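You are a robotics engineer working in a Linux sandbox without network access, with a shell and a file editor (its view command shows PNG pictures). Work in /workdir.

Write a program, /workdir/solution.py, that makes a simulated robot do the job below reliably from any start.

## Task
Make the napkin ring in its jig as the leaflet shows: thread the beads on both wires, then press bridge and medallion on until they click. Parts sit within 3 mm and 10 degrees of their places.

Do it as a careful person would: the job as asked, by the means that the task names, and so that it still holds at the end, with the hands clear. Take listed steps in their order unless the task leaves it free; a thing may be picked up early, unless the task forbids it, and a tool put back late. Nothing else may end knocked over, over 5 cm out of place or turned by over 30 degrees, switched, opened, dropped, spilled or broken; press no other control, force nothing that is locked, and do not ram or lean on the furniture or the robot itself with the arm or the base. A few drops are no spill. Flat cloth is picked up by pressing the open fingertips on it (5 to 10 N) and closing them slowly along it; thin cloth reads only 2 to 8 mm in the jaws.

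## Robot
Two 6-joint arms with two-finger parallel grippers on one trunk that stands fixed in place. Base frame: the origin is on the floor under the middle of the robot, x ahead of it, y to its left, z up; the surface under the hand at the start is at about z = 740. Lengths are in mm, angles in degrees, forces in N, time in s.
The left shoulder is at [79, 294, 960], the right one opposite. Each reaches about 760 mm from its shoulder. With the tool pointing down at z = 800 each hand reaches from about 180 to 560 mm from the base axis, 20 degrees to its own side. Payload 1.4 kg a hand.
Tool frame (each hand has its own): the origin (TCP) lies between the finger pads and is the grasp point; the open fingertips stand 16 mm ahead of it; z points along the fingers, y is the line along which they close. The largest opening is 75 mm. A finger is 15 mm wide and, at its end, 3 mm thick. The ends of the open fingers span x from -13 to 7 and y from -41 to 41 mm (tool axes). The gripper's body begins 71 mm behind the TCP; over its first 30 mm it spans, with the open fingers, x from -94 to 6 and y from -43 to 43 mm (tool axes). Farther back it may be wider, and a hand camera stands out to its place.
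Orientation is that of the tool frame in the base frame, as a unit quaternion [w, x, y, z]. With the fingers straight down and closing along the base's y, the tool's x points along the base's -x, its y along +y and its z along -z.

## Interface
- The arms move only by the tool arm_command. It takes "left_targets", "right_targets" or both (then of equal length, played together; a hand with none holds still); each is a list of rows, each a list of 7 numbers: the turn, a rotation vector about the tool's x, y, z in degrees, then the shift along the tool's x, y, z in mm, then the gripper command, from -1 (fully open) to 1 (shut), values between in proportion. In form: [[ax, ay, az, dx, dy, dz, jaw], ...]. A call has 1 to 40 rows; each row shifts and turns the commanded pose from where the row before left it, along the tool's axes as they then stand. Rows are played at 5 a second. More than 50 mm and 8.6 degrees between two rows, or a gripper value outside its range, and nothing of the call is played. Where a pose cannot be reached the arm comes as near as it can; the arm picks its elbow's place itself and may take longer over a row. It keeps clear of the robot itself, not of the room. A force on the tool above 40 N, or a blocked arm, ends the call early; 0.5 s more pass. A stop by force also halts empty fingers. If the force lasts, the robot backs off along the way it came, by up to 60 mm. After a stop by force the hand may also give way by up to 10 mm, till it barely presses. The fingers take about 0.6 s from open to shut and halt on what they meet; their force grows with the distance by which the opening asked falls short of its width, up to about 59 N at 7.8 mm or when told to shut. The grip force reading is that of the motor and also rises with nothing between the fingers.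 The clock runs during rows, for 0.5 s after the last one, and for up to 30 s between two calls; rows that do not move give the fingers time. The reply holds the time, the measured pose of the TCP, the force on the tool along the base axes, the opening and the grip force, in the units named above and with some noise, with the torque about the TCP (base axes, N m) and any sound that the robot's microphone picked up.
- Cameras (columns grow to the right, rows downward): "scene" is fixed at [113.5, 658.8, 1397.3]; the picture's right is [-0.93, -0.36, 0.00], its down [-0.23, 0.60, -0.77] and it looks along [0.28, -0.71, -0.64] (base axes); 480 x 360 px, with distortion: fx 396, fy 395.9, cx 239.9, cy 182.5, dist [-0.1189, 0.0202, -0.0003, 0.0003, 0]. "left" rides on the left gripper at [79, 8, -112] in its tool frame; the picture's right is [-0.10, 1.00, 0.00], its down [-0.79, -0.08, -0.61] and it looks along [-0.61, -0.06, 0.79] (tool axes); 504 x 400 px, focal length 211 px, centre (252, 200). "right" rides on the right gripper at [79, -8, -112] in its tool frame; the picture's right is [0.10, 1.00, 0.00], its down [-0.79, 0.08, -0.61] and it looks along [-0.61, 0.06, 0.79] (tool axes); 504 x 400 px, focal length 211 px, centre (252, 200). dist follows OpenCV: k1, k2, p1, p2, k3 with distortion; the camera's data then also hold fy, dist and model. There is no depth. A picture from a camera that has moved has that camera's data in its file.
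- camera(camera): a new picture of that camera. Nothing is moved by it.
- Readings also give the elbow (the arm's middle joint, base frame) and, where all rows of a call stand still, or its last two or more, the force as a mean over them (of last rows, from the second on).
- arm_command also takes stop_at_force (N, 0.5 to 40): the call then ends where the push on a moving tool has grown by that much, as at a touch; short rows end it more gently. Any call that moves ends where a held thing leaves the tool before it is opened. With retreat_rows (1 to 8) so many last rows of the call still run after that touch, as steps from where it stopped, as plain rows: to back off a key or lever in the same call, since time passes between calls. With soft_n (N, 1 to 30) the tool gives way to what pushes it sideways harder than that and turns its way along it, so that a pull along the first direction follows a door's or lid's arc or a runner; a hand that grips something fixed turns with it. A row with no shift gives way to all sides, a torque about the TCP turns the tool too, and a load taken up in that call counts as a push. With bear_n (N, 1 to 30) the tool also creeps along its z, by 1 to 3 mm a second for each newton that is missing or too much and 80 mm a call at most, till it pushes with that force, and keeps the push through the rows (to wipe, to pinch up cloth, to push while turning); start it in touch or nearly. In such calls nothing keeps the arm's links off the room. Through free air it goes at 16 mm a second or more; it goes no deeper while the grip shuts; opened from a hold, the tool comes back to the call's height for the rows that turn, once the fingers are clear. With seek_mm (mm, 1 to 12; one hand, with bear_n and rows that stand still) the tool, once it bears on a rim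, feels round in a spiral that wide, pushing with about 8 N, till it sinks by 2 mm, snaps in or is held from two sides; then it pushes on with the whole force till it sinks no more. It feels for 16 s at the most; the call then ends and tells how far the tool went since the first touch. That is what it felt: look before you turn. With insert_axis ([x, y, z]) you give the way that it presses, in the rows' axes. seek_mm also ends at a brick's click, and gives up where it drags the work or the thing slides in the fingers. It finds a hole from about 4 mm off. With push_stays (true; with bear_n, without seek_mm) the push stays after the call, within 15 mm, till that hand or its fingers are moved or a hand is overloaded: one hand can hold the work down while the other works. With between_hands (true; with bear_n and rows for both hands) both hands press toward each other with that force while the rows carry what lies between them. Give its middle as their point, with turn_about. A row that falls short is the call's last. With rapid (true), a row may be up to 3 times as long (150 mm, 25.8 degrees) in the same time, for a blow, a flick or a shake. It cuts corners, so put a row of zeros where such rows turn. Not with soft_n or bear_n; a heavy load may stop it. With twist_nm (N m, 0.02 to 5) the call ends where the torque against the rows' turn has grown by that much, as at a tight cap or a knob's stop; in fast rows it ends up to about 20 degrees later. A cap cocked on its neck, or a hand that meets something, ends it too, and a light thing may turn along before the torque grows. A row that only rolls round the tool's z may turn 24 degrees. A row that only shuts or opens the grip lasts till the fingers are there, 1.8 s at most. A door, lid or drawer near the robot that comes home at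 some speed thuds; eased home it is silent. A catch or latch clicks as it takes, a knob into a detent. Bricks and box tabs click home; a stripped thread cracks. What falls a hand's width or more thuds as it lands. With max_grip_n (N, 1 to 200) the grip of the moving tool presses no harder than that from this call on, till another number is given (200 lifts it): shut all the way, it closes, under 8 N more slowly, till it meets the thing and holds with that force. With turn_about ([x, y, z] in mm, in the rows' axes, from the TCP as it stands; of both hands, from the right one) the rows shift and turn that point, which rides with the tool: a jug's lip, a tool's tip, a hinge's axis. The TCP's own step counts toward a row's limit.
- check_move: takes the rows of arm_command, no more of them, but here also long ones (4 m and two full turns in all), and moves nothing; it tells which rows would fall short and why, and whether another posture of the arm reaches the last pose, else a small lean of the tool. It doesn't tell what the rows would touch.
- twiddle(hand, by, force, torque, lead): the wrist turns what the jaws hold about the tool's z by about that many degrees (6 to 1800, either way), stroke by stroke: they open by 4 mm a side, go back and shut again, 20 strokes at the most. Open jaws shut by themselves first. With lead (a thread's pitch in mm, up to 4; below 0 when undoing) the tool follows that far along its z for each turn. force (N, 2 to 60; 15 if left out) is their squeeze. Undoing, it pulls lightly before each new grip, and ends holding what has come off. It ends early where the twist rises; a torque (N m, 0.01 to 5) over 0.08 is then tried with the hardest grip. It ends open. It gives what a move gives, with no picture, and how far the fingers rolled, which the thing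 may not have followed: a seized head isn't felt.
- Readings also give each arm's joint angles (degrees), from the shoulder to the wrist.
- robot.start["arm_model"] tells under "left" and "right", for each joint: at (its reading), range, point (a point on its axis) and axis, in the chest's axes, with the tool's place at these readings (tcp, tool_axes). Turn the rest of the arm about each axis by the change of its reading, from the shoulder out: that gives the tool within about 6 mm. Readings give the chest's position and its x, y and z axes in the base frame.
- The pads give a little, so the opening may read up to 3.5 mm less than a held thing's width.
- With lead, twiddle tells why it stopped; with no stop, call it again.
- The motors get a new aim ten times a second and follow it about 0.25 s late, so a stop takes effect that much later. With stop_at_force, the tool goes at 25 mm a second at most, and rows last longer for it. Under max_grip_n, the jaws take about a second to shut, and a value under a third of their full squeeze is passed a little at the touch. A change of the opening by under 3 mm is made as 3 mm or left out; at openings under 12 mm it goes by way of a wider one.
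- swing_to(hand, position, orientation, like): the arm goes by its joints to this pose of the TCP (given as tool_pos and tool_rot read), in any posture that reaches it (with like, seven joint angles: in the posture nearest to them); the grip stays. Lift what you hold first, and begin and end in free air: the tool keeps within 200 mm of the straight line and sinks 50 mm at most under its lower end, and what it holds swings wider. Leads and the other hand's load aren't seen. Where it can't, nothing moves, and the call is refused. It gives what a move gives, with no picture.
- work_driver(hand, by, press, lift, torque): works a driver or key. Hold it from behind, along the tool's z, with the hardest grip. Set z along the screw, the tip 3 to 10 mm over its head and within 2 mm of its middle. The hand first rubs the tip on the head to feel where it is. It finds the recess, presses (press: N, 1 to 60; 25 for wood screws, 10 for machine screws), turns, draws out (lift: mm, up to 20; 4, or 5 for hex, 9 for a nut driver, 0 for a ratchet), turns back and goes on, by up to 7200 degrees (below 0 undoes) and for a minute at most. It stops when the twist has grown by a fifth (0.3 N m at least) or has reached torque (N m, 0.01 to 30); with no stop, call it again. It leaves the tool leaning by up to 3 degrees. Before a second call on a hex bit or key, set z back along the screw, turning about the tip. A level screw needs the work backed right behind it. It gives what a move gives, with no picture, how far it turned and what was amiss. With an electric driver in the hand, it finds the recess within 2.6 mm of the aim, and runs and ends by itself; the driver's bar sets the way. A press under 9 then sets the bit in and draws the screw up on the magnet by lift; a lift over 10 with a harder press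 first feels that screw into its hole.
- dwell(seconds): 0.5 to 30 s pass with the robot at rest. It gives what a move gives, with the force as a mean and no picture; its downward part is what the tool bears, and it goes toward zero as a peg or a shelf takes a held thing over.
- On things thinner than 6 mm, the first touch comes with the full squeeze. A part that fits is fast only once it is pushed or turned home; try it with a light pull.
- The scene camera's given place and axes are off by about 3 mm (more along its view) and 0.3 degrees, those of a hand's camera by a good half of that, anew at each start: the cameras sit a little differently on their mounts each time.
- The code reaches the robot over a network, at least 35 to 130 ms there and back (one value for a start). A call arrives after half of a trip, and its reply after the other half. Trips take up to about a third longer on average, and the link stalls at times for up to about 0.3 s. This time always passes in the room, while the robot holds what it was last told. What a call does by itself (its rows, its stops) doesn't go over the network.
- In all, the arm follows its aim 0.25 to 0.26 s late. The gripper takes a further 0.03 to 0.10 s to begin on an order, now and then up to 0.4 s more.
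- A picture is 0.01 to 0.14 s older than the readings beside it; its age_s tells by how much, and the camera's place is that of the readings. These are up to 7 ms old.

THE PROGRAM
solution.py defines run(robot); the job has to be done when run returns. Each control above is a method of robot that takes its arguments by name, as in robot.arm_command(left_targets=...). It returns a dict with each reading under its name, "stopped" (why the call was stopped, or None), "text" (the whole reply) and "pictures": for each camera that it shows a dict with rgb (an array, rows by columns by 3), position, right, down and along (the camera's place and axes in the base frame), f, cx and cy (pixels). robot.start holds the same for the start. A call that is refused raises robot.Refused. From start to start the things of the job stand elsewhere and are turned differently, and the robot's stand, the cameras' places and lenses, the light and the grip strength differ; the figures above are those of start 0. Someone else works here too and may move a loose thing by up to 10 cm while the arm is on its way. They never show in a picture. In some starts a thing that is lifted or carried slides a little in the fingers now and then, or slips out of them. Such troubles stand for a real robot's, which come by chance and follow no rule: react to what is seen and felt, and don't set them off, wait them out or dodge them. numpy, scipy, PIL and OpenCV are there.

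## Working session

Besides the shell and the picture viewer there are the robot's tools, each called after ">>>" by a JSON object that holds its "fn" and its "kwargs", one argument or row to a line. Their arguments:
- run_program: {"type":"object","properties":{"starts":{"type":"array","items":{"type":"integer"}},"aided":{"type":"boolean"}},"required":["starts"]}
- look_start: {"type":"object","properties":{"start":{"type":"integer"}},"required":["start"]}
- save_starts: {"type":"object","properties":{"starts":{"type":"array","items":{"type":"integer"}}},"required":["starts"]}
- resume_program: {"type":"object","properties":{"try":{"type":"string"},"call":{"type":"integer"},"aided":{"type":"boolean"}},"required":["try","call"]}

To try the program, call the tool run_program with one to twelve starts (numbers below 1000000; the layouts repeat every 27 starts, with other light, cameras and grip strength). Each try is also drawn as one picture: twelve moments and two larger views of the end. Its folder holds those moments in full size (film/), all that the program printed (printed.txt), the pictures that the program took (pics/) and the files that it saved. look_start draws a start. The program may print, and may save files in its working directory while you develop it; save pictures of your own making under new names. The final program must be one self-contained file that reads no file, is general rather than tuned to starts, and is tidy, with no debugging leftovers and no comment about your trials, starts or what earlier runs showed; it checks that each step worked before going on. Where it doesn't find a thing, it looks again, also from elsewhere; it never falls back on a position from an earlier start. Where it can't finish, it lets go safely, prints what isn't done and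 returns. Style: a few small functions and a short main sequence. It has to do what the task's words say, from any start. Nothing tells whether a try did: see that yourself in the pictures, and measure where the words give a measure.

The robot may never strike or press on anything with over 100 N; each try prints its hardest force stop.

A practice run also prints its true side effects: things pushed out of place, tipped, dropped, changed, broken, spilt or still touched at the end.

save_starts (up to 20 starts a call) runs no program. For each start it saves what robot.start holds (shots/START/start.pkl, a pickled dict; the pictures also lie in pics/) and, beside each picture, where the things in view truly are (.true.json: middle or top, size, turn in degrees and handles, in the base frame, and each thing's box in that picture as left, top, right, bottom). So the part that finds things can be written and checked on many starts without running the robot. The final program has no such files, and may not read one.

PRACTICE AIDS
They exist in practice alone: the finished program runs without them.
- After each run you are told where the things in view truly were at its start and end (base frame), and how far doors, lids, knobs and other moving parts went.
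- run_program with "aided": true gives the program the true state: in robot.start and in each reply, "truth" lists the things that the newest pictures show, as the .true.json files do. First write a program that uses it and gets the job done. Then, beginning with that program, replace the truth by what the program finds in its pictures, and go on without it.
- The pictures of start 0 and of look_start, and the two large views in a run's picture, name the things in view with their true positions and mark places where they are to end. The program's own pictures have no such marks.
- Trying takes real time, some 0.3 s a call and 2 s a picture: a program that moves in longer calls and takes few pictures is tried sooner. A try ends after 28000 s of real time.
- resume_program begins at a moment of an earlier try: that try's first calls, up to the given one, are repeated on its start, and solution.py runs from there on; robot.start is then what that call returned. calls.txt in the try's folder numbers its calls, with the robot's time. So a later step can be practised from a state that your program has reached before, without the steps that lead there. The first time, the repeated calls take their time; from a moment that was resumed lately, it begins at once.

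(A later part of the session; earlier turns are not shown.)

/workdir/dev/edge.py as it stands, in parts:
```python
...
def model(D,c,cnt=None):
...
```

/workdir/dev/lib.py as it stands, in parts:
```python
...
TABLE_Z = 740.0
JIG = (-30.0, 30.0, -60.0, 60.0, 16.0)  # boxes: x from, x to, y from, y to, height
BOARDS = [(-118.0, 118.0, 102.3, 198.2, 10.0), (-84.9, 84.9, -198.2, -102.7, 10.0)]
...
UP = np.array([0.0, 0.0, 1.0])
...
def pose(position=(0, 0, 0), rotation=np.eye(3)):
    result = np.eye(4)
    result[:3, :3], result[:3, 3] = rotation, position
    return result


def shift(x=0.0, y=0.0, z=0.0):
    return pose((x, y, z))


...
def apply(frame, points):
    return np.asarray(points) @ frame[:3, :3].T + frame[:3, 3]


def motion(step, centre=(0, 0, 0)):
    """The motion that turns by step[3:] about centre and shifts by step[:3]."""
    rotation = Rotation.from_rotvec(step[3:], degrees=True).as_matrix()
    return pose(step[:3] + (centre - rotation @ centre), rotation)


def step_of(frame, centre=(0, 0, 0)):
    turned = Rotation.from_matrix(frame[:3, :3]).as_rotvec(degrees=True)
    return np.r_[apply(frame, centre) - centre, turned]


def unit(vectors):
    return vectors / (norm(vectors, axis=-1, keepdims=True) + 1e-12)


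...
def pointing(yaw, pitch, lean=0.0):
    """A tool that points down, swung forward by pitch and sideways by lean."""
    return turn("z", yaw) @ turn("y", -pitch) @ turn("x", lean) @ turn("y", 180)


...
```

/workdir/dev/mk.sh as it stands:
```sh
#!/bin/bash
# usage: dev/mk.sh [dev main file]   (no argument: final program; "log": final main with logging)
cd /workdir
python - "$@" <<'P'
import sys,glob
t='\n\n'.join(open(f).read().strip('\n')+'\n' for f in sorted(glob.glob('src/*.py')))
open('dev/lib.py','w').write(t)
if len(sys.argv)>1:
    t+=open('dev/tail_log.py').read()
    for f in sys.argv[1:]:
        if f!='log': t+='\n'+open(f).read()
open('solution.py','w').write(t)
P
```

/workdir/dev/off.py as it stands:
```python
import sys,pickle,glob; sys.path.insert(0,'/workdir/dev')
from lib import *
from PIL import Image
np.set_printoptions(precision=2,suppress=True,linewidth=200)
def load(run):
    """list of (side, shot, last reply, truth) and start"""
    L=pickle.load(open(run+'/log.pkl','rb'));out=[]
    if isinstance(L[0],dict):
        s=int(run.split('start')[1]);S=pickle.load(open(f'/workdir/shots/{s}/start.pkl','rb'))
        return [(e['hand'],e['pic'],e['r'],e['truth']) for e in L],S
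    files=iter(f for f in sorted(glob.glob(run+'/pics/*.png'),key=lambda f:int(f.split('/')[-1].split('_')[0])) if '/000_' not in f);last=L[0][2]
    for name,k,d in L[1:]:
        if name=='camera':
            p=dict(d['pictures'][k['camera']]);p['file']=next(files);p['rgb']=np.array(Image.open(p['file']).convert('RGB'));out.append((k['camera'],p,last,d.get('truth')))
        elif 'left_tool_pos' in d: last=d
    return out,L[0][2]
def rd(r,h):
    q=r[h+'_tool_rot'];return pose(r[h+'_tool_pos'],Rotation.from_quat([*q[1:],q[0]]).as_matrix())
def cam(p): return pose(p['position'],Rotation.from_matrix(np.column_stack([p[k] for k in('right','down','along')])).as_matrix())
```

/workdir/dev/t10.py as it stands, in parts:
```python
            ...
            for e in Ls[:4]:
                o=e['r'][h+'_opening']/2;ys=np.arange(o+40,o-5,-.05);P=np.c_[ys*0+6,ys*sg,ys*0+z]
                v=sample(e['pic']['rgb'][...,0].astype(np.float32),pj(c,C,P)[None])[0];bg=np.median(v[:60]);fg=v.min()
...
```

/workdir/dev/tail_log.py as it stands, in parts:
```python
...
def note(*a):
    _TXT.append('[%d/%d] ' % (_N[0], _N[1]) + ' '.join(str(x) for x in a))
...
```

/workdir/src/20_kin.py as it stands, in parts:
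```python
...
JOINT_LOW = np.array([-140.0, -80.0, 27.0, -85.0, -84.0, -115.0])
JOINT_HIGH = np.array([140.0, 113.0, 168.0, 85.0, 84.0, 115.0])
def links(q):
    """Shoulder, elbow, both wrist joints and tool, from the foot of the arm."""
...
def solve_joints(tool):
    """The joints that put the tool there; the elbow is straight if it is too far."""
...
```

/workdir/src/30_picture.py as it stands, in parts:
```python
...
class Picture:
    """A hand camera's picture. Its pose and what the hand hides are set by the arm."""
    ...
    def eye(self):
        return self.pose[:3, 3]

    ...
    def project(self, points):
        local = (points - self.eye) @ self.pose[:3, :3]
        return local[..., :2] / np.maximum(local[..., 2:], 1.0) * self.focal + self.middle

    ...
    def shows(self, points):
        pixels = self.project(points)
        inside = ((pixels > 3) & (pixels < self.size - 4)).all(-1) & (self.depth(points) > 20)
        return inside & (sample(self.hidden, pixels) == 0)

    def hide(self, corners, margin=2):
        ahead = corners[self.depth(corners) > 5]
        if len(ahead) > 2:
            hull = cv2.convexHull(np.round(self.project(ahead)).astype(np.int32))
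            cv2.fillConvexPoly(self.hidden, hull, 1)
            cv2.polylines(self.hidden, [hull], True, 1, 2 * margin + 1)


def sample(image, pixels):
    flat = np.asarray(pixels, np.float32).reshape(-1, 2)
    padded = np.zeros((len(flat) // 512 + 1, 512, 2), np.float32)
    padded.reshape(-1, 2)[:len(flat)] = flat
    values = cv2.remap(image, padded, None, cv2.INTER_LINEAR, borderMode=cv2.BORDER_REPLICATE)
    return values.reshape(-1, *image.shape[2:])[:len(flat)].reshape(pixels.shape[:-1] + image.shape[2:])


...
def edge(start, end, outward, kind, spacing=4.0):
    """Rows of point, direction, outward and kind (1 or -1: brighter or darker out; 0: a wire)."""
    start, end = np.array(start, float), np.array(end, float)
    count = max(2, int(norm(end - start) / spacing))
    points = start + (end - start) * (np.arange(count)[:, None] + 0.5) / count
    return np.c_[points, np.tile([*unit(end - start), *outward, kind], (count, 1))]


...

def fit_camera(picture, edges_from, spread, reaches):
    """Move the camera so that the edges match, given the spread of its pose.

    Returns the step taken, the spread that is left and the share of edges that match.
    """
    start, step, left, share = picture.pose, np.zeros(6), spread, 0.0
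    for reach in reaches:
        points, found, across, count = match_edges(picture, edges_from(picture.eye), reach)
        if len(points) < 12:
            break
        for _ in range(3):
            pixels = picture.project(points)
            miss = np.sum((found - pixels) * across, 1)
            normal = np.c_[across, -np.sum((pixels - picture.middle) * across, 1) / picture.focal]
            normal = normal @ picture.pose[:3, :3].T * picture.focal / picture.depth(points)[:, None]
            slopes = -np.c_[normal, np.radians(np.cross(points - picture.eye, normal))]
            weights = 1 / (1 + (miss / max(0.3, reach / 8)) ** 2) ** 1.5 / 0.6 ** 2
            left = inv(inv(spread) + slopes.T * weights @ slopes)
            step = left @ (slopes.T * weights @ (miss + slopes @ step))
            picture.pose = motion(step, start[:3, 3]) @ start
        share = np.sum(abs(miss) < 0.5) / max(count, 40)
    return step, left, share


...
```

```bash
cd /workdir && cat >> src/30_picture.py <<'E'


def jig_guesses(picture):
    """Camera steps that lay the dark jig and the light boards on their places, best first."""
    cell, start = 3.0, picture.pose
    x, y = np.meshgrid(np.arange(-90, 91) * cell, np.arange(-130, 131) * cell, indexing="ij")
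    plane = np.dstack([x, y, np.full_like(x, 10.0)])
    pattern = np.zeros(x.shape, np.float32)
    for (x0, x1, y0, y1, _), tone in zip([JIG, *BOARDS], (-1.0, 0.4, 0.4)):
        pattern[(x > x0) & (x < x1) & (y > y0) & (y < y1)] = tone
    pattern = cv2.GaussianBlur(pattern, (0, 0), 1) - cv2.GaussianBlur(pattern, (0, 0), 6)
    guesses = []
    for tilt in itertools.product((-4, 0, 4), (-4, 0, 4), (-6, -2, 2, 6)):
        picture.pose = motion(np.r_[0, 0, 0, tilt], start[:3, 3]) @ start
        seen = picture.shows(plane).astype(np.float32)
        tones = sample(picture.log[..., 0], picture.project(plane)) * seen
        around = cv2.GaussianBlur(tones, (0, 0), 6) / (cv2.GaussianBlur(seen, (0, 0), 6) + 1e-3)
        score = cv2.matchTemplate(np.clip(tones - around, -0.4, 0.4) * seen, pattern[42:-42, 56:-56], cv2.TM_CCORR)
        i, j = np.unravel_index(score.argmax(), score.shape)
        guesses.append((score.max(), np.r_[(42 - i) * cell, (56 - j) * cell, 0, tilt]))
    picture.pose = start
    return [step for _, step in sorted(guesses, key=lambda guess: -guess[0])[:6]]
E
python - <<'E'
s=open('/workdir/src/30_picture.py').read()
s=s.replace('''def fit_camera(picture, edges_from, spread, reaches):''','''def fit_camera(picture, start, edges_from, spread, reaches, step=np.zeros(6)):''')
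s=s.replace('''    """Move the camera so that the edges match, given the spread of its pose.

    Returns the step taken, the spread that is left and the share of edges that match.
    """
    start, step, left, share = picture.pose, np.zeros(6), spread, 0.0
''','''    """Move the camera from start, which is known within spread, till the edges match.

    Returns the share of the edges that match, the step taken and the spread that is left.
    """
    picture.pose, left, share = motion(step, start[:3, 3]) @ start, spread, 0.0
''')
s=s.replace("    return step, left, share\n","    return share, step, left\n")
open('/workdir/src/30_picture.py','w').write(s)
E
cat > src/25_hand.py <<'E'
# ---------------------------------------------------------------- the hand's shape (tool frame)

FULL_OPENING = 75.0
FINGER_FRONT = 6.5
FINGER = [(16, -7, 2.7), (1, -20, 5.4), (-12, -32, 8.0), (-41, -57, 20.0), (-60, -94, 27.0)]  # z, back, thick
PALM = (-94.0, 8.0, -62.0, 62.0, -150.0, -58.0)
FINGER_OUTLINE = [  # as the hand's camera sees it: x, y beyond the pad, z; and which way is out
    ([(6.5, 1.8, 16), (6.5, 4.6, 1), (6.5, 6.9, -12), (6.5, 19.1, -41)], (0, 1, 0)),
    ([(6.5, 0, 15.5), (-5.1, 0, 15.5), (-17.9, 0, 1), (-31.9, 0, -21)], (-0.3, -1, 0.3))]


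def corners(x0, x1, y0, y1, z0, z1):
    return np.array(list(itertools.product((x0, x1), (y0, y1), (z0, z1))), float)


def hand_hulls(opening):
    """Corners of convex pieces that make up both fingers and the palm."""
    hulls = [corners(*PALM)]
    for side in (-1, 1):
        rings = [corners(back, FINGER_FRONT, side * opening / 2, side * (opening / 2 + thick), z, z)
                 for z, back, thick in FINGER]
        hulls += [np.r_[a, b] for a, b in zip(rings, rings[1:])]
    return hulls


def finger_edges(opening):
    rows = []
    for side, (line, out) in itertools.product((-1, 1), FINGER_OUTLINE):
        points = (np.array(line) + (0, opening / 2, 0)) * (1, side, 1)
        rows += [edge(a, b, np.multiply(out, (1, side, 1)), 1, 2.5) for a, b in zip(points, points[1:])]
    return np.concatenate(rows)
E
cat > src/40_model.py <<'E'
# ---------------------------------------------------------------- what each arm knows of itself

ARM_FOOT = {"left": shift(60, 300, 960), "right": shift(60, -300, 960)}
WORK_MIDDLE = shift(520, 0, TABLE_Z)
JOINT_DOUBT = [1.2, 1.2, 1.2, 2.5, 2.5, 2.5]
FOOT_DOUBT = [60, 80, 10, 0.5, 0.5, 1.5]
PLAY_DOUBT = [0.7, 0.7, 0.7, 0.15, 0.15, 0.15]
MOUNT_DOUBT = [1.7, 1.7, 1.7, 0.2, 0.2, 0.2]


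def tool_reading(reply, side):
    w, x, y, z = reply[side + "_tool_rot"]
    return pose(reply[side + "_tool_pos"], Rotation.from_quat([x, y, z, w]).as_matrix())


class ArmModel:
    """A Kalman filter for the errors of the joints, of the foot's pose and for the play."""

    def __init__(self, start, side):
        shot = start["pictures"][side]
        axes = Rotation.from_matrix(np.column_stack([shot["right"], shot["down"], shot["along"]]))
        self.mount = inv(tool_reading(start, side)) @ pose(shot["position"], axes.as_matrix())
        self.mount_spread = np.diag(np.square(MOUNT_DOUBT))
        self.foot = inv(WORK_MIDDLE) @ ARM_FOOT[side]
        self.errors = np.zeros(18)
        self.spread = np.diag(np.square(JOINT_DOUBT + FOOT_DOUBT + PLAY_DOUBT))
        self.last_joints = None

    def true_foot(self):
        return motion(self.errors[6:12]) @ self.foot

    def tool(self, joints, change=0.0):
        """Where the tool truly is when the joints read so."""
        errors = self.errors + change
        tool = motion(errors[6:12]) @ self.foot @ links(joints + errors[:6])[-1]
        return motion(errors[12:], tool[:3, 3]) @ tool

    def joints(self, tool):
        """What the joints read when the tool is truly there."""
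        tool = motion(-self.errors[12:], tool[:3, 3]) @ tool
        return solve_joints(inv(self.true_foot()) @ tool) - self.errors[:6]

    def learn_mount(self, picture, opening):
        share, _, left = fit_camera(picture, self.mount, lambda eye: finger_edges(opening),
                                    self.mount_spread, (5, 3, 2))
        if share > 0.6:
            self.mount, self.mount_spread = picture.pose, left + np.eye(6) * 1e-4

    def learn(self, picture, joints):
        """Set the picture's pose; True if the jig showed well enough to learn from it."""
        known = self.last_joints is not None
        if known:
            keep = np.r_[np.ones(12), np.full(6, np.exp(-norm(joints - self.last_joints) / 25))]
            self.errors, self.spread = self.errors * keep, self.spread * np.outer(keep, keep)
            self.spread[12:, 12:] += np.diag(np.square(PLAY_DOUBT) * (1 - keep[12:] ** 2) + 1e-3)
            self.last_joints = joints
        picture.pose = start = self.tool(joints) @ self.mount

        def step_by(change):
            return step_of(self.tool(joints, change) @ self.mount @ inv(start), start[:3, 3])

        slopes = np.transpose([step_by(change * 0.01) / 0.01 for change in np.eye(18)])
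        spread = slopes @ self.spread @ slopes.T
        wide = np.trace(spread[3:, 3:]) > 0.5
        fits = [fit_camera(picture, start, jig_edges, spread, (12, 8, 5, 3, 2) if wide else (4, 2.5, 2), guess)
                for guess in ([np.zeros(6)] if known else jig_guesses(picture))]
        share, step, left = max(fits, key=lambda fit: fit[0])
        self.share = share
        if share < (0.45 if wide else 0.3):
            picture.pose = start
            return False
        gain, change = self.spread @ slopes.T @ inv(spread), np.zeros(18)
        for _ in range(3):
            change += gain @ (step - step_by(change))
        self.errors, self.spread = self.errors + change, self.spread - gain @ (spread - left) @ gain.T
        self.last_joints, picture.pose = joints, self.tool(joints) @ self.mount
        return True
E
dev/mk.sh
cat >> dev/off.py <<'E'
def replay(run,verbose=False):
    P,S=load(run);M={h:ArmModel(S,h) for h in ARM_FOOT};out=[]
    for h,p,r,t in P:
        m=M[h];pic=Picture(p);op=r[h+'_opening'];q=solve_joints(inv(ARM_FOOT[h])@rd(r,h))
        if op>70: m.learn_mount(pic,op)
        pic.pose=m.mount
        for hull in hand_hulls(op): pic.hide(hull)
        before=m.tool(q);ok=m.learn(pic,q);pic.side=h;pic.truth=t;pic.tool=m.tool(q);pic.file=p.get('file');pic.reply=r;pic.raw=p['rgb'];pic.ok=ok;pic.share=m.share;pic.step=step_of(m.tool(q)@inv(before),before[:3,3])
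        if verbose: print(h,ok,'%.2f'%m.share,pic.step)
        out.append(pic)
    return out,M,S
E
cat > /tmp/a.py <<'E'
import sys,time; sys.path.insert(0,'/workdir/dev')
from off import *
for run in sorted(glob.glob('runs/008_*'))+sorted(glob.glob('runs/005_*')):
    t=time.time();P,M,S=replay(run)
    print(run,'%.1fs'%(time.time()-t))
    for h in M: print('  ',' '.join('%s%.2f(%.1f)'%('' if p.ok else '!',p.share,norm(p.step[:3])) for p in P if p.side==h)[:160],M[h].errors[:12])
E
python /tmp/a.py
```

```text
runs/008_start1 0.8s
   0.95(42.4) 0.98(2.7) 0.90(4.4) 0.51(4.2) [ -0.3    0.51  -1.61   4.34   2.59  -1.33  12.06 -36.64  -4.94   0.22  -0.45   0.59]
   0.97(52.1) 1.00(3.7) 0.94(4.2) 0.49(0.4) [  0.61  -0.09  -0.07   1.1    0.95   0.4    2.74 -52.98  -3.29  -0.35  -0.43  -0.1 ]
runs/008_start10 0.8s
   0.92(71.3) 0.93(2.2) 0.75(3.0) 0.86(0.7) [  0.     0.6   -1.38   0.98   1.35  -0.17  47.07 -48.    -3.34   0.38  -0.31   0.01]
   0.95(65.5) 0.98(2.8) 0.89(2.7) 0.52(2.0) [  0.08  -0.14  -1.33   1.9    0.14  -0.94  48.5  -48.17  -6.51  -0.01  -0.69  -0.  ]
runs/008_start12 0.8s
   1.00(79.9) 1.00(2.6) 0.95(1.6) 0.96(3.0) [ -0.23   0.98  -0.95  -1.94  -0.72   2.13 -66.01 -49.36   3.87   0.45  -0.32  -0.12]
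   0.97(76.1) 0.98(2.4) 0.93(3.0) 0.86(1.9) [  0.19   0.32   0.62  -0.14   1.61  -0.38 -56.72 -46.12   4.4    0.25   0.27   0.48]
runs/008_start13 0.8s
   0.98(67.4) 0.99(3.7) 0.90(3.5) 0.95(3.1) [ 0.29 -0.23 -1.13  2.95  0.72  0.22 52.13 48.41 -6.74 -0.2  -0.68  0.32]
   0.95(70.7) 1.00(1.1) 0.94(2.4) 0.88(4.0) [ 0.07  0.03 -0.42 -2.28  0.32 -1.19 33.27 51.05  0.53 -0.06 -0.43  0.09]
runs/008_start2 0.8s
   0.99(53.0) 1.00(3.3) 0.91(3.5) 0.49(2.3) [-0.31  0.23 -0.32  1.48 -0.35  1.41  0.64 51.32 -1.13  0.29 -0.27 -0.27]
   0.97(56.4) 1.00(4.2) 0.95(3.1) 0.50(3.0) [  0.7    0.72  -1.39  -2.19  -0.5    4.08 -14.62  35.36  -1.07  -0.78  -0.43  -0.13]
runs/008_start22 0.8s
   0.97(103.8) 1.00(2.6) 0.96(2.2) 0.95(1.8) [  0.34   0.14  -1.11  -0.84   1.47  -1.13  39.99 103.33  -3.18   0.32  -0.88   0.39]
   0.94(110.6) 0.99(2.3) 0.80(1.6) 0.95(3.3) [ -0.06  -0.07  -0.84   0.42   0.95  -3.16  41.7  104.83  -2.77  -0.09  -0.29   0.24]
runs/008_start25 0.8s
   1.00(44.9) 1.00(1.6) 0.30(2.8) 0.58(2.5) [  0.31   1.    -0.81   1.88   2.93   4.72   2.27 -43.4   -0.32   0.76   0.08  -0.05]
   0.99(49.0) 1.00(3.5) 0.96(2.6) 0.47(1.6) [  0.53   0.04  -0.19   0.12   0.21   0.06  -2.71 -53.51  -1.36  -0.34  -0.4   -0.09]
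runs/008_start26 0.7s
   0.98(43.2) 0.98(1.8) 0.95(1.5) 0.95(3.2) [-0.07 -0.32 -0.38 -0.64 -1.16 -0.94 39.52 -3.14 -2.21  0.   -0.66 -0.06]
   0.97(43.6) 0.95(2.8) 0.89(2.8) 0.93(3.6) [ 0.14 -0.46 -0.55  2.64  1.07 -0.15 52.52  4.94 -4.6   0.14 -0.73  0.11]
runs/008_start3 0.8s
   0.94(102.0) 1.00(3.9) 0.92(2.8) 0.55(3.5) [ -0.16   0.75  -1.12   3.79   1.54  -0.58  59.87 -91.1   -1.51   0.42  -0.67   0.14]
   0.95(118.7) 0.99(3.8) 0.91(3.2) 0.53(0.8) [   0.49    0.78   -0.49    4.87    0.97    0.12   64.79 -102.05   -1.97   -0.57   -0.85    0.39]
runs/005_start0 1.6s
   0.99(64.1) 0.91(3.5) 0.99(2.0) 0.97(3.9) 0.94(1.9) 0.99(2.5) 0.93(1.3) 0.96(1.2) 0.93(1.8) 0.92(1.0) 0.99(2.1) 0.88(2.1) 0.96(2.2) 0.98(2.5) 0.94(0.9) 0.95(0.8) [  0.06   0.14   0.26   1.69   1.34   0.05  54.44 -43.7   -0.16   0.4   -0.16   0.25]
   0.96(77.3) 0.99(2.4) 1.00(4.5) 0.99(0.7) 0.99(2.0) 0.99(2.9) 0.98(1.8) 0.98(2.4) 1.00(1.1) !0.06(1.0) 0.99(3.2) 0.96(2.4) 0.95(2.0) 0.99(2.0) 0.95(2.8) 0.97(1.4 [  0.46   0.53  -0.03   3.42   2.59   3.3   58.42 -50.33   1.18  -0.1   -0.29  -0.16]
runs/005_start11 1.4s
   0.96(42.0) !0.22(0.0) 0.96(1.9) 0.96(3.2) 0.98(1.5) 0.99(1.1) 0.91(1.7) 0.90(0.5) 0.98(1.5) 0.94(3.1) 0.96(1.8) 0.97(0.7) 0.94(0.8) 0.98(1.0) 0.96(0.5) 0.95(0.3 [ 0.42  0.27  0.28 -2.49  3.05 -0.73 38.09 10.17  2.7   0.71 -0.37  0.4 ]
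   0.95(42.5) 0.98(2.3) 0.98(0.8) 0.97(1.0) 0.98(1.4) 0.96(1.7) 0.88(2.0) 0.94(0.2) 0.96(0.7) 0.95(0.8) 0.98(3.3) 0.96(2.6) 0.97(1.1) 0.96(1.7) 0.96(0.7) 0.88(1.0) [-0.32  0.27  0.13 -3.11 -1.68 -1.86 34.07 -5.1   2.11 -0.59 -0.32 -0.41]
runs/005_start7 1.3s
   0.98(106.1) 0.89(3.6) 0.99(3.3) 0.97(3.4) 0.93(0.9) 1.00(2.3) 0.93(1.0) 1.00(1.5) 0.96(2.6) 0.94(1.4) 0.96(2.5) 0.92(2.9) 0.97(2.5) 0.99(1.9) 0.81(1.2) 0.88(0.9 [  0.08   0.63  -0.38   4.22   0.63  -1.92  61.51 -95.56   0.86   0.22  -0.6   -0.04]
   0.96(103.0) 0.99(2.0) 0.98(1.3) 0.99(1.7) 0.98(1.5) 0.99(1.7) 0.99(1.4) 0.96(1.9) 0.95(1.4) 0.98(1.6) 0.98(1.0) 0.98(0.8) 0.93(2.3) 1.00(2.0) 0.96(1.6) 0.97(1.0 [   0.03    0.12   -0.03   -2.26    0.77    1.48   33.52 -102.68    0.83   -0.5    -0.03    0.11]
```

```bash
cd /workdir && cat > /tmp/a.py <<'E'
import sys,time; sys.path.insert(0,'/workdir/dev')
from off import *
from scipy.optimize import least_squares
def torq(q):
    L=links(q);ms=[(1.0,(L[0][:3,3]+L[1][:3,3])/2,1),(0.8,(L[1][:3,3]+L[2][:3,3])/2,2),(.5,(L[2][:3,3]+L[3][:3,3])/2,3),(0.9,apply(L[4],[-35,0,-100.]),5)]
    ax=[UP,L[0][:3,1],L[0][:3,1],L[0][:3,1],L[2][:3,0],L[4][:3,2]];pt=[np.zeros(3),L[0][:3,3],L[1][:3,3],L[2][:3,3],L[3][:3,3],L[3][:3,3]]
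    return np.array([sum(np.cross(c-pt[j],[0,0,-9.8e-3*m])@ax[j] for m,c,k in ms if k>=j) for j in range(6)])
for run in sorted(glob.glob('runs/005_*')):
    P,M,S=replay(run);Q,_=load(run)
    for h in M:
        m=M[h];I=[i for i,p in enumerate(P) if p.side==h and p.share>.8]
        M0=inv(rd(S,h))@cam(S['pictures'][h])
        for src in (0,1):
            qs=[solve_joints(inv(ARM_FOOT[h])@(rd(P[i].reply,h) if src==0 else cam(Q[i][1])@inv(M0))) for i in I];tq=[torq(q) for q in qs]
            allq=[solve_joints(inv(ARM_FOOT[h])@rd(p.reply,h)) for p in P]
            dirs=[np.tanh((allq[i]-allq[i-1])/2) for i in I]
            for mode in (0,1,2,3):
                def res(x):
                    out=[]
                    for i,q,t,d in zip(I,qs,tq,dirs):
                        T=motion(x[6:12])@m.foot@links(q+x[:6]+(x[12:18]*t if mode in(1,3) else 0)+(x[18:24]*d if mode>1 else 0))[-1]
                        out.append(step_of(P[i].tool@inv(T),T[:3,3])*[1,1,1,4,4,4])
                    return np.r_[np.ravel(out),x[:6]*.1,x[12:]*.3]
                f=least_squares(res,np.r_[m.errors[:12],np.zeros(12)]);r=f.fun[:-18].reshape(-1,6)/[1,1,1,4,4,4]
                if src==0 or mode==0: print(run[-7:],h,src,mode,r.std(0),f.x[12:18] if mode in(1,3) else '',f.x[18:] if mode>1 else '')
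E
python /tmp/a.py
```

```text
_start0 left 0 0 [0.62 0.83 0.4  0.09 0.09 0.14]  
_start0 left 0 1 [0.5  0.7  0.38 0.09 0.09 0.14] [ 0.   -0.02  0.24  0.25  0.34  0.4 ] 
_start0 left 0 2 [0.56 0.72 0.32 0.08 0.08 0.12]  [-0.05 -0.05 -0.04 -0.06 -0.12 -0.02]
_start0 left 0 3 [0.42 0.6  0.26 0.09 0.05 0.12] [ 0.    0.    0.26  0.25 -0.06 -0.28] [-0.05 -0.05  0.01 -0.02 -0.12 -0.03]
_start0 left 1 0 [0.74 0.74 0.35 0.09 0.1  0.13]  
_start0 right 0 0 [0.88 0.81 0.62 0.12 0.17 0.12]  
_start0 right 0 1 [0.65 0.71 0.59 0.1  0.11 0.12] [ 0.    0.09 -0.11  0.77  1.14  0.27] 
_start0 right 0 2 [0.78 0.76 0.47 0.12 0.12 0.12]  [-0.06 -0.06 -0.01 -0.07 -0.12 -0.04]
_start0 right 0 3 [0.61 0.68 0.48 0.09 0.09 0.12] [-0.    0.08 -0.17  0.74  0.87 -0.24] [-0.04 -0.06  0.   -0.01 -0.08 -0.02]
_start0 right 1 0 [0.69 0.79 0.45 0.12 0.13 0.13]  
start11 left 0 0 [0.56 0.77 0.48 0.12 0.09 0.13]  
start11 left 0 1 [0.39 0.54 0.41 0.06 0.07 0.12] [-0.    0.    0.21  0.36  1.48 -0.24] 
start11 left 0 2 [0.49 0.6  0.42 0.08 0.09 0.12]  [-0.04 -0.03 -0.01 -0.07 -0.16 -0.03]
start11 left 0 3 [0.35 0.5  0.31 0.06 0.05 0.11] [ 0.    0.02  0.18  0.35  0.98 -0.45] [-0.03 -0.04  0.   -0.01 -0.09 -0.03]
start11 left 1 0 [0.78 0.69 0.37 0.14 0.08 0.13]  
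start11 right 0 0 [0.67 0.84 0.36 0.11 0.12 0.12]  
start11 right 0 1 [0.61 0.76 0.24 0.07 0.09 0.12] [-0.    0.02  0.2   0.22  1.05  0.85] 
start11 right 0 2 [0.65 0.82 0.29 0.09 0.09 0.11]  [-0.02  0.    0.05 -0.03 -0.09 -0.03]
start11 right 0 3 [0.61 0.75 0.21 0.06 0.08 0.12] [0.   0.04 0.12 0.27 0.83 0.73] [-0.01 -0.01  0.03  0.01 -0.06 -0.01]
start11 right 1 0 [0.6  0.64 0.31 0.12 0.11 0.12]  
_start7 left 0 0 [0.86 0.92 0.43 0.12 0.13 0.15]  
_start7 left 0 1 [0.54 0.75 0.4  0.08 0.09 0.14] [ 0.   -0.02  0.34  0.49  0.57 -0.12] 
_start7 left 0 2 [0.84 0.71 0.31 0.11 0.12 0.15]  [-0.07 -0.04  0.   -0.05 -0.11  0.02]
_start7 left 0 3 [0.47 0.55 0.19 0.08 0.06 0.14] [-0.   -0.    0.36  0.54 -0.05 -0.49] [-0.06 -0.02  0.06  0.03 -0.11  0.01]
_start7 left 1 0 [0.83 0.79 0.33 0.11 0.12 0.14]  
_start7 right 0 0 [0.77 0.74 0.53 0.14 0.13 0.12]  
_start7 right 0 1 [0.64 0.65 0.43 0.1  0.09 0.13] [0.   0.05 0.18 0.35 1.05 1.02] 
_start7 right 0 2 [0.78 0.71 0.51 0.13 0.12 0.12]  [-0.03  0.01  0.04 -0.01 -0.06 -0.01]
_start7 right 0 3 [0.65 0.64 0.4  0.08 0.09 0.12] [0.   0.05 0.2  0.34 1.03 0.82] [-0.02 -0.01  0.02  0.02 -0.03  0.  ]
_start7 right 1 0 [0.66 0.63 0.45 0.1  0.12 0.13]  
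```

```bash
cd /workdir && sed -i 's/^PLAY_DOUBT = .*/PLAY_DOUBT = [0.9, 0.9, 0.6, 0.15, 0.15, 0.15]/' src/40_model.py && cat > src/50_arm.py <<'E'
# ---------------------------------------------------------------- moving and looking

class Arm:
    """One arm with its hand and camera. Both arms share the robot's latest reply."""

    def __init__(self, robot, side, latest):
        self.robot, self.side, self.latest = robot, side, latest
        self.sign = 1 if side == "left" else -1
        self.model = ArmModel(robot.start, side)
        self.asked_opening = FULL_OPENING

    def read(self, name):
        return self.latest[f"{self.side}_{name}"]

    @property
    def joints(self):
        return solve_joints(inv(ARM_FOOT[self.side]) @ tool_reading(self.latest, self.side))

    @property
    def tool(self):
        return self.model.tool(self.joints)

    def play(self, steps, **options):
        """Play rows of turn and shift; True unless the call was stopped."""
        jaw = 1 - 2 * self.asked_opening / FULL_OPENING
        rows = [[*map(float, step[3:]), *map(float, step[:3]), jaw] for step in steps]
        for first in range(0, len(rows), 40):
            reply = self.robot.arm_command(**{self.side + "_targets": rows[first:first + 40]}, **options)
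            self.latest.update(reply)
            if reply["stopped"]:
                return False
        return True

    def follow(self, path, **options):
        """Go through a list of joint readings."""
        tools = [links(joints)[-1] for joints in [self.joints, *path]]
        return self.play([step_of(inv(a) @ b) for a, b in zip(tools, tools[1:])], **options)

    def line(self, goal, stride=20.0, **options):
        return self.follow([self.model.joints(tool) for tool in straight(self.tool, goal, stride)], **options)

    def swing(self, goal):
        start, end = self.joints, self.model.joints(goal)
        count = int(max(abs(end - start).sum() / 12, abs(end - start)[:3].sum() / 4.5)) + 1
        count = max(count, len(straight(self.tool, goal, 35)))
        return self.follow(np.linspace(start, end, count + 1)[1:])

    def grip(self, opening, **options):
        self.asked_opening = float(opening)
        self.play(np.zeros((2, 6)), **options)

    def look(self):
        picture = Picture(self.robot.camera(camera=self.side)["pictures"][self.side])
        opening = self.read("opening")
        if opening > FULL_OPENING - 2:
            self.model.learn_mount(picture, opening)
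        picture.pose = self.model.mount
        for hull in hand_hulls(opening):
            picture.hide(hull)
        picture.placed = self.model.learn(picture, self.joints)
        return picture


def straight(start, goal, stride):
    """Poses along the straight way to the goal, at most a stride and 5 degrees apart."""
    step = step_of(goal @ inv(start), start[:3, 3])
    count = int(max(norm(step[:3]) / stride, norm(step[3:]) / 5)) + 1
    return [motion(step * k / count, start[:3, 3]) @ start for k in range(1, count + 1)]
E
cat > dev/x_common.py <<'E'
def at(p,yaw,pitch,lean=0): return shift(*p)@pointing(yaw,pitch,lean)
def reach_ok(a,T):
    q=a.model.joints(T);return (q>JOINT_LOW).all() and (q<JOINT_HIGH).all()
def setup(robot,sides=('left','right')):
    latest=dict(robot.start);A={h:Arm(robot,h,latest) for h in ARM_FOOT}
    for a in A.values():
        a.park=links(solve_joints(inv(ARM_FOOT[a.side])@at((300,330*a.sign,950),0,0)))[-1]
        a.swing(a.model.tool(solve_joints(a.park)))
    for h in sides:
        a=A[h];s=a.sign
        a.swing(at((-90,60*s,200),-20*s,15));a.look()
        for d,yaw,pitch in [((-130,s*90,160),-s*10,-5),((-20,s*30,150),-s*75,10)]:
            while not reach_ok(a,at(d,yaw,pitch)) and pitch<50: pitch+=5
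            a.swing(at(d,yaw,pitch));a.look()
        if h!=sides[-1]: a.swing(a.model.tool(solve_joints(a.park)))
    return A
def truth_list(robot):
    T=robot.start['truth'];fr=[t for t in T if 'frame' in t['name']][0]['centre']
    return [dict(t,p=np.array(t['centre'])-[fr[0],fr[1],740]) for t in T]
E
cat > dev/x1.py <<'E'
def main(robot):
    A=setup(robot,('left',));a=A['left'];G=at((0,30,100),-25,25)
    a.swing(G);a.line(G);R=G[:3,:3]
    def mv(ds): a.play([np.r_[R.T@np.array(d,float),0,0,0] for d in ds]);return a.tool[:3,3]-G[:3,3]
    note('start',mv([(0,0,0)]),mv([(0,0,0)]*5))
    rad=np.array([np.cos(np.radians(-25)),np.sin(np.radians(-25)),0]);tan=np.cross(UP,rad);B=np.array([rad,tan,UP])
    for name,u in (('tan',tan),('rad',rad),('up',UP)):
        c=0
        for d in [.4]*10+[-.4]*16+[.4]*6:
            c+=d;note(name,'%.1f'%c,B@mv([u*d]),a.read('ft_force'))
    rng=np.random.default_rng(0);c=np.zeros(3)
    for amp in ([4,-3,2.2,-1.6,1.1,-.7,.3,0],[3,3,-2.5,-2.5,2,2,-1.5,-1.5,1,1,-.5,-.5,0],[0]):
      for k in range(8):
        g=rng.uniform(-1.5,1.5,3);w=unit(tan+rad*.7+UP*.7)*1.4
        pts=[c]+[g+w*x for x in amp];c=g
        note('dither',len(amp),B@(mv(np.diff(pts,axis=0))-g))
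E
dev/mk.sh dev/x_common.py dev/x1.py
```

```text
(no output)
```

>>> {"fn": "run_program", "kwargs": {
  "starts": [1],
  "aided": true
}}

```text
start 1: the program ran to its end; ended at 147 s after 132 calls; force stops 0; side effects: none; picture: runs/009_start1/film.png
truly, at the start (base frame, mm): white bead middle [572.0, -111.0, 757.0], turned -135.0 degrees; white bead middle [586.0, 157.0, 757.0], turned -117.0 degrees; blue bead middle [516.0, -99.0, 757.0], turned 65.0 degrees; blue bead middle [445.0, 34.0, 747.0], turned 141.0 degrees; white bead middle [430.0, 81.0, 747.0], turned -119.0 degrees; white bead middle [600.0, 106.0, 747.0], turned 70.0 degrees; gold bead middle [349.0, -94.0, 745.0], turned -163.0 degrees; gold bead middle [608.0, -97.0, 755.0], turned 108.0 degrees; brass bridge middle [425.0, 136.0, 746.0], turned -176.0 degrees; jar medallion middle [351.0, -35.0, 746.0], turned -167.0 degrees; brass ring frame middle [525.0, 50.0, 785.0], turned -90.0 degrees; green bead middle [477.0, 176.0, 757.0], turned 180.0 degrees; drip pan middle [598.0, -315.0, 758.0], turned 180.0 degrees; green bead middle [573.0, 224.0, 757.0], turned 180.0 degrees
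truly, at the end (base frame, mm): white bead middle [572.0, -111.0, 757.0], turned -135.0 degrees; white bead middle [586.0, 157.0, 757.0], turned -117.0 degrees; blue bead middle [516.0, -99.0, 757.0], turned 65.0 degrees; blue bead middle [445.0, 34.0, 747.0], turned 141.0 degrees; white bead middle [430.0, 81.0, 747.0], turned -119.0 degrees; white bead middle [600.0, 106.0, 747.0], turned 70.0 degrees; gold bead middle [349.0, -94.0, 745.0], turned -163.0 degrees; gold bead middle [608.0, -97.0, 755.0], turned 108.0 degrees; brass bridge middle [425.0, 136.0, 746.0], turned -176.0 degrees; jar medallion middle [351.0, -35.0, 746.0], turned -167.0 degrees; brass ring frame middle [525.0, 50.0, 785.0], turned -90.0 degrees; green bead middle [477.0, 176.0, 757.0], turned 180.0 degrees; green bead middle [573.0, 224.0, 757.0], turned 180.0 degrees; leaflet middle [816.0, 101.0, 873.0], turned -77.0 degrees; small roof middle [620.0, 403.0, 762.0], turned -95.0 degrees; drip pan middle [598.0, -315.0, 758.0], turned 180.0 degrees
```

```bash
cd /workdir && cut -d' ' -f2- runs/009_start1/notes.txt | tr -s ' ' | awk '{printf "%s  |  ", $0; if (NR%3==0) print ""}'
```

```text
start [ 0.47 -0.07 -0.45] [ 0.47 -0.07 -0.45]  |  tan 0.4 [ 0.45 0.13 -0.35] [0.8, -1.5, -0.1]  |  tan 0.8 [ 0.45 0.13 -0.35] [0.5, -0.8, -0.7]  |  
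tan 1.2 [ 0.47 0.79 -0.35] [0.2, -0.6, -0.6]  |  tan 1.6 [ 0.43 0.87 -0.35] [1.8, -0.1, -0.1]  |  tan 2.0 [ 0.39 0.74 -0.08] [-2.3, 0.3, -1.0]  |  
tan 2.4 [0.48 0.79 0.12] [-0.4, -0.4, -1.4]  |  tan 2.8 [1.17 2.09 0.81] [-2.1, -0.3, -0.8]  |  tan 3.2 [0.89 2.92 0.3 ] [1.8, -0.7, -0.5]  |  
tan 3.6 [0.35 3.76 0.54] [2.5, -1.4, -0.3]  |  tan 4.0 [0.36 3.76 0.44] [2.4, -0.4, 0.0]  |  tan 3.6 [0.36 3.76 0.44] [1.1, -1.2, 0.6]  |  
tan 3.2 [0.35 3.53 0.54] [2.5, -1.4, -0.6]  |  tan 2.8 [0.43 2.92 0.33] [1.4, -1.4, 0.0]  |  tan 2.4 [0.43 2.92 0.33] [2.2, -1.2, -0.1]  |  
tan 2.0 [-0.39 1.88 -0.05] [-0.5, 0.7, 0.7]  |  tan 1.6 [-0.49 1.84 0.15] [1.4, -0.6, 0.6]  |  tan 1.2 [0.25 1.01 0.42] [-1.9, 1.0, -1.1]  |  
tan 0.8 [0.22 1.09 0.22] [-0.3, 0.9, -0.5]  |  tan 0.4 [0.22 1.09 0.22] [-1.9, 0.5, -1.0]  |  tan 0.0 [ 0.67 -0.09 1.19] [-2.1, 0.5, 0.3]  |  
tan -0.4 [ 0.71 -0.18 1.19] [-0.9, 1.0, 0.2]  |  tan -0.8 [ 0.44 -0.96 0.78] [1.2, -1.6, 0.9]  |  tan -1.2 [ 0.44 -0.96 0.68] [1.4, -0.1, 0.8]  |  
tan -1.6 [ 0.35 -1. 0.68] [1.6, 0.0, 0.8]  |  tan -2.0 [ 1.26 -1.96 0.95] [-1.6, 1.3, 0.5]  |  tan -2.4 [ 1.3 -2.05 1.05] [-1.2, 2.2, 0.0]  |  
tan -2.0 [ 1.3 -2.05 1.05] [-1.4, 1.4, 0.5]  |  tan -1.6 [ 0.82 -1.32 0.99] [-3.0, 3.1, -0.7]  |  tan -1.2 [ 1. -1.44 1.45] [2.1, -1.3, 0.9]  |  
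tan -0.8 [ 0.99 -1.44 1.19] [1.2, -1.2, 0.0]  |  tan -0.4 [ 0.58 -0.79 0.69] [2.2, -1.8, 0.1]  |  tan -0.0 [ 0.51 -0.7 0.72] [1.2, -1.3, -0.6]  |  
rad 0.4 [ 0.57 -0.35 0.52] [-0.5, 0.3, -0.5]  |  rad 0.8 [ 0.57 -0.35 0.52] [-1.1, 0.2, -0.7]  |  rad 1.2 [ 0.57 -0.35 0.52] [-0.6, 0.9, -0.2]  |  
rad 1.6 [ 2.09 -0.28 1.28] [-1.8, 0.5, -1.1]  |  rad 2.0 [3.03 0.06 1.66] [-2.5, 0.9, -0.7]  |  rad 2.4 [3.03 0.06 1.76] [-2.3, 0.7, 0.1]  |  
rad 2.8 [3.03 0.06 1.76] [-2.9, 1.6, 0.4]  |  rad 3.2 [3.87 0.36 1.57] [-1.9, 0.8, 0.0]  |  rad 3.6 [ 4.09 -0.08 1.07] [-2.4, 0.4, 0.7]  |  
rad 4.0 [5.23 0.04 1.18] [-2.3, 0.6, 0.2]  |  rad 3.6 [ 4.85 -0.13 1.41] [0.6, 0.2, 0.4]  |  rad 3.2 [ 4.94 -0.09 1.41] [0.1, 0.0, -0.6]  |  
rad 2.8 [4.02 0.02 0.62] [2.1, -1.1, 0.1]  |  rad 2.4 [2.37 0.2 0.08] [4.8, -3.2, -1.2]  |  rad 2.0 [ 1.99 -0.18 0.77] [2.0, -1.8, 0.0]  |  
rad 1.6 [ 2. -0.18 0.67] [1.8, -0.7, -0.2]  |  rad 1.2 [ 1.24 0.08 -0.34] [6.1, -2.8, -0.5]  |  rad 0.8 [ 1.07 -0.21 -0.85] [1.7, -1.6, -0.3]  |  
rad 0.4 [ 1.07 -0.21 -0.75] [2.0, -1.9, -0.7]  |  rad 0.0 [ 0.14 -0.12 -0.56] [2.7, -2.0, 0.2]  |  rad -0.4 [ 0.14 -0.12 -0.66] [2.6, -1.0, 0.1]  |  
rad -0.8 [-1.38 0.12 -0.88] [2.6, -1.8, 0.0]  |  rad -1.2 [-1.47 0.07 -0.88] [2.5, -1.5, -0.6]  |  rad -1.6 [-1.47 0.07 -0.88] [2.4, -1.4, -0.7]  |  
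rad -2.0 [-2.23 -0.18 -0.49] [2.0, -0.5, -0.7]  |  rad -2.4 [-2.53 0.2 -0.68] [3.0, -1.4, -0.7]  |  rad -2.0 [-2.53 0.21 -0.69] [3.0, -1.1, -0.4]  |  
rad -1.6 [-2.53 0.21 -0.69] [2.9, -0.5, 0.0]  |  rad -1.2 [-0.25 -0.21 1.55] [-2.1, 1.2, -0.2]  |  rad -0.8 [-0.25 -0.21 1.65] [-2.1, 1.1, 0.5]  |  
rad -0.4 [-0.16 -0.17 1.65] [-1.6, 1.2, -0.3]  |  rad -0.0 [-0.12 -0.26 1.65] [-1.9, 0.0, 0.7]  |  up 0.4 [-0.12 -0.26 1.65] [-2.2, 0.7, 0.0]  |  
up 0.8 [-0.12 -0.26 1.65] [-1.1, 1.0, 0.4]  |  up 1.2 [ 0.64 -0. 2.03] [-1.8, 1.3, 0.2]  |  up 1.6 [1.28 0.42 3.45] [2.1, -0.9, 0.2]  |  
up 2.0 [0.82 0.21 3.27] [-0.9, 0.0, -1.0]  |  up 2.4 [ 0.38 -0. 3.16] [1.0, -2.2, -0.7]  |  up 2.8 [ 0.19 -0.09 3.56] [2.6, -1.1, -0.2]  |  
up 3.2 [ 0.33 -0.44 3.9 ] [-0.1, 0.4, -1.0]  |  up 3.6 [ 0.41 -0.4 4. ] [-1.4, 0.5, -0.2]  |  up 4.0 [ 1.12 -0.28 5.35] [0.9, -0.5, -0.2]  |  
up 3.6 [ 1.11 -0.28 5.28] [-0.2, -0.3, -0.6]  |  up 3.2 [ 0.31 -0.23 4.6 ] [0.3, -1.4, 1.1]  |  up 2.8 [ 0.32 -0.23 4.5 ] [0.7, -1.3, 0.8]  |  
up 2.4 [0.56 0.21 4.11] [-3.0, -0.4, -0.3]  |  up 2.0 [0.56 0.21 4.11] [-1.1, 1.0, 0.3]  |  up 1.6 [-0.23 0.26 3.23] [1.9, 0.0, 0.1]  |  
up 1.2 [-0.82 -0.25 1.62] [1.7, -1.1, -0.1]  |  up 0.8 [-0.51 -0.21 1.62] [-2.8, 1.6, 0.1]  |  up 0.4 [-0.51 -0.21 1.72] [-0.7, 0.7, -0.5]  |  
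up 0.0 [-0.52 0.31 0.91] [0.4, -0.4, 1.0]  |  up -0.4 [-0.02 0.22 0.21] [-1.9, 0.9, 0.1]  |  up -0.8 [ 0.18 0.1 -0.12] [2.0, -0.3, 1.3]  |  
up -1.2 [ 0.09 0.27 -0.69] [0.2, -0.7, 0.5]  |  up -1.6 [ 0.09 0.27 -0.69] [0.5, -0.5, 0.3]  |  up -2.0 [ 0.09 0.27 -0.79] [-0.5, -1.1, 0.3]  |  
up -2.4 [-0.15 -0.81 -1.57] [-1.1, 0.8, -0.2]  |  up -2.0 [-0.13 -0.81 -1.61] [-1.4, 1.2, -1.6]  |  up -1.6 [ 0.04 -0.73 -1.4 ] [-4.4, 2.1, -0.1]  |  
up -1.2 [ 1.2 -0.17 -0.92] [-2.4, 0.4, -0.3]  |  up -0.8 [ 1.3 -0.56 -0.75] [-1.9, 0.6, 0.1]  |  up -0.4 [ 1.66 -0.05 0.19] [-3.8, 1.4, -0.8]  |  
up -0.0 [ 1.81 -0.09 0.36] [-1.3, -0.3, -0.2]  |  dither 8 [0.87 0.01 0.86]  |  dither 8 [ 0.37 -0.53 0.26]  |  
dither 8 [-0.68 0.13 0.38]  |  dither 8 [ 0.92 -0.59 0.79]  |  dither 8 [ 0.37 -0.07 0.11]  |  
dither 8 [-0.13 0.01 -0.36]  |  dither 8 [ 0.15 -0.43 0.07]  |  dither 8 [ 0.53 -0.1 -0.48]  |  
dither 13 [-0.38 -0.51 -1.28]  |  dither 13 [0.39 0.36 0.35]  |  dither 13 [-0.3 -0.41 -0.1 ]  |  
dither 13 [ 0.58 -0.64 -0.05]  |  dither 13 [-0.45 -0.85 -1.5 ]  |  dither 13 [ 0.4 -0.04 -0.77]  |  
dither 13 [ 1.43 -0.16 0.59]  |  dither 13 [ 0.78 0.03 -0.38]  |  dither 1 [ 0.36 0.04 -2.14]  |  
dither 1 [ 0.61 -0.11 -0.58]  |  dither 1 [ 1.1 0.07 -0.31]  |  dither 1 [1.67 0.3 0.78]  |  
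dither 1 [2.05 0.15 0.49]  |  dither 1 [ 1.57 0.14 -1.06]  |  dither 1 [ 0.37 -0. -1.6 ]  |  
dither 1 [ 0.76 0.26 -2.58]  |  
```

```bash
cd /workdir && cat >> dev/x_common.py <<'E'
def settle(a,G,tol=.6,n=6):
    for k in range(n):
        e=G[:3,3]-a.tool[:3,3]
        if norm(e)<tol: break
        a.line(G)
    return G[:3,3]-a.tool[:3,3]
def aimcam(a,target,dist,yaw,elev):
    """tool pose so that target is seen at picture row ~120, from dist, with ray elevation elev"""
    R=pointing(yaw,90-elev-17);C=R@a.model.mount;ray=unit(C[:3,:3]@[0,-.38,1]);return shift(*(np.array(target)-ray*dist-C[:3,3]))@R
def frc(a): return np.array(a.latest.get(a.side+'_ft_force'))
E
cat > dev/x2.py <<'E'
def main(robot):
    A=setup(robot,('right','left'));a=A['left'];b=A['right'];T=truth_list(robot)
    O=aimcam(b,(0,30,60),230,60,30);note(reach_ok(b,O),O[:3,3])
    beads=[t['p'] for t in T if 'bead' in t['name'] and 'green' not in t['name'] and t['p'][1]>-20]
    for k,(p,off) in enumerate(zip(beads,[(0,0),(1.5,0),(0,-2.5),(0,0)])):
        R=pointing(-30,28);H=np.array([1.,0,11.2]);G=shift(*(p-R[:3,:3]@H))@R
        note('bead',p,reach_ok(a,G))
        a.line(shift(z=130-a.tool[2,3])@a.tool);a.swing(shift(z=110)@G);a.grip(36);a.line(shift(z=25)@G);a.look();settle(a,shift(z=12)@G);a.line(G,4);note(settle(a,G,.8,3),frc(a));a.look()
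        a.grip(0);note('open',a.read('opening'),a.read('grip_force'),frc(a));a.look();H=apply(inv(a.tool),p);note('H',H)
        a.line(shift(z=110)@G);a.look()
        if k==0: b.swing(O)
        W=shift(*(np.array([off[0],30+off[1],79+7])-R[:3,:3]@H))@R
        a.swing(shift(z=20)@W);a.line(shift(z=6)@W);a.look();note('hover',settle(a,shift(z=2.5)@W,.5),frc(a));a.look();b.look()
        for dz in (0,-3,-6,-10,-20,-30,-40,-52):
            dz=max(dz,-52+14*k);ok=a.line(shift(z=dz)@W,3,stop_at_force=6);note(dz,ok,apply(a.tool,H),frc(a),a.read('opening'))
            if not ok or dz==-6: b.look()
            if not ok or dz==-52+14*k: break
        a.look();b.look();a.grip(30);b.look();a.line(shift(z=25)@W);b.look()
        note([(t['name'],t['centre'],t['tilt']) for t in robot.truth if abs(t['centre'][0]-525)<20 and abs(t['centre'][1]-50)<60])
E
dev/mk.sh dev/x_common.py dev/x2.py
```

```text
(no output)
```

>>> {"fn": "run_program", "kwargs": {
  "starts": [1],
  "aided": true
}}

```text
start 1: the program ran to its end; ended at 169 s after 183 calls; force stops 2, the hardest at 40 N; side effects: none; picture: runs/010_start1/film.png
truly, at the start (base frame, mm): white bead middle [572.0, -111.0, 757.0], turned -135.0 degrees; white bead middle [586.0, 157.0, 757.0], turned -117.0 degrees; blue bead middle [516.0, -99.0, 757.0], turned 65.0 degrees; blue bead middle [445.0, 34.0, 747.0], turned 141.0 degrees; white bead middle [430.0, 81.0, 747.0], turned -119.0 degrees; white bead middle [600.0, 106.0, 747.0], turned 70.0 degrees; gold bead middle [349.0, -94.0, 745.0], turned -163.0 degrees; gold bead middle [608.0, -97.0, 755.0], turned 108.0 degrees; brass bridge middle [425.0, 136.0, 746.0], turned -176.0 degrees; jar medallion middle [351.0, -35.0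, 746.0], turned -167.0 degrees; brass ring frame middle [525.0, 50.0, 785.0], turned -90.0 degrees; green bead middle [477.0, 176.0, 757.0], turned 180.0 degrees; drip pan middle [598.0, -315.0, 758.0], turned 180.0 degrees; green bead middle [573.0, 224.0, 757.0], turned 180.0 degrees
truly, at the end (base frame, mm): white bead middle [572.0, -111.0, 757.0], turned -135.0 degrees; white bead middle [725.0, 31.0, 747.0], turned -128.0 degrees; blue bead middle [516.0, -99.0, 757.0], turned 65.0 degrees; blue bead middle [445.0, 34.0, 747.0], turned 141.0 degrees; white bead middle [336.0, 70.0, 747.0], turned -128.0 degrees; white bead middle [600.0, 106.0, 747.0], turned 70.0 degrees; gold bead middle [349.0, -94.0, 745.0], turned -163.0 degrees; gold bead middle [608.0, -97.0, 755.0], turned 108.0 degrees; brass bridge middle [425.0, 136.0, 746.0], turned -176.0 degrees; jar medallion middle [351.0, -35.0, 746.0], turned -167.0 degrees; green bead middle [477.0, 176.0, 757.0], turned 180.0 degrees; brass ring frame middle [525.0, 50.0, 785.0], turned -90.0 degrees; green bead middle [573.0, 224.0, 757.0], turned 180.0 degrees; small roof middle [620.0, 403.0, 762.0], turned -95.0 degrees
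```

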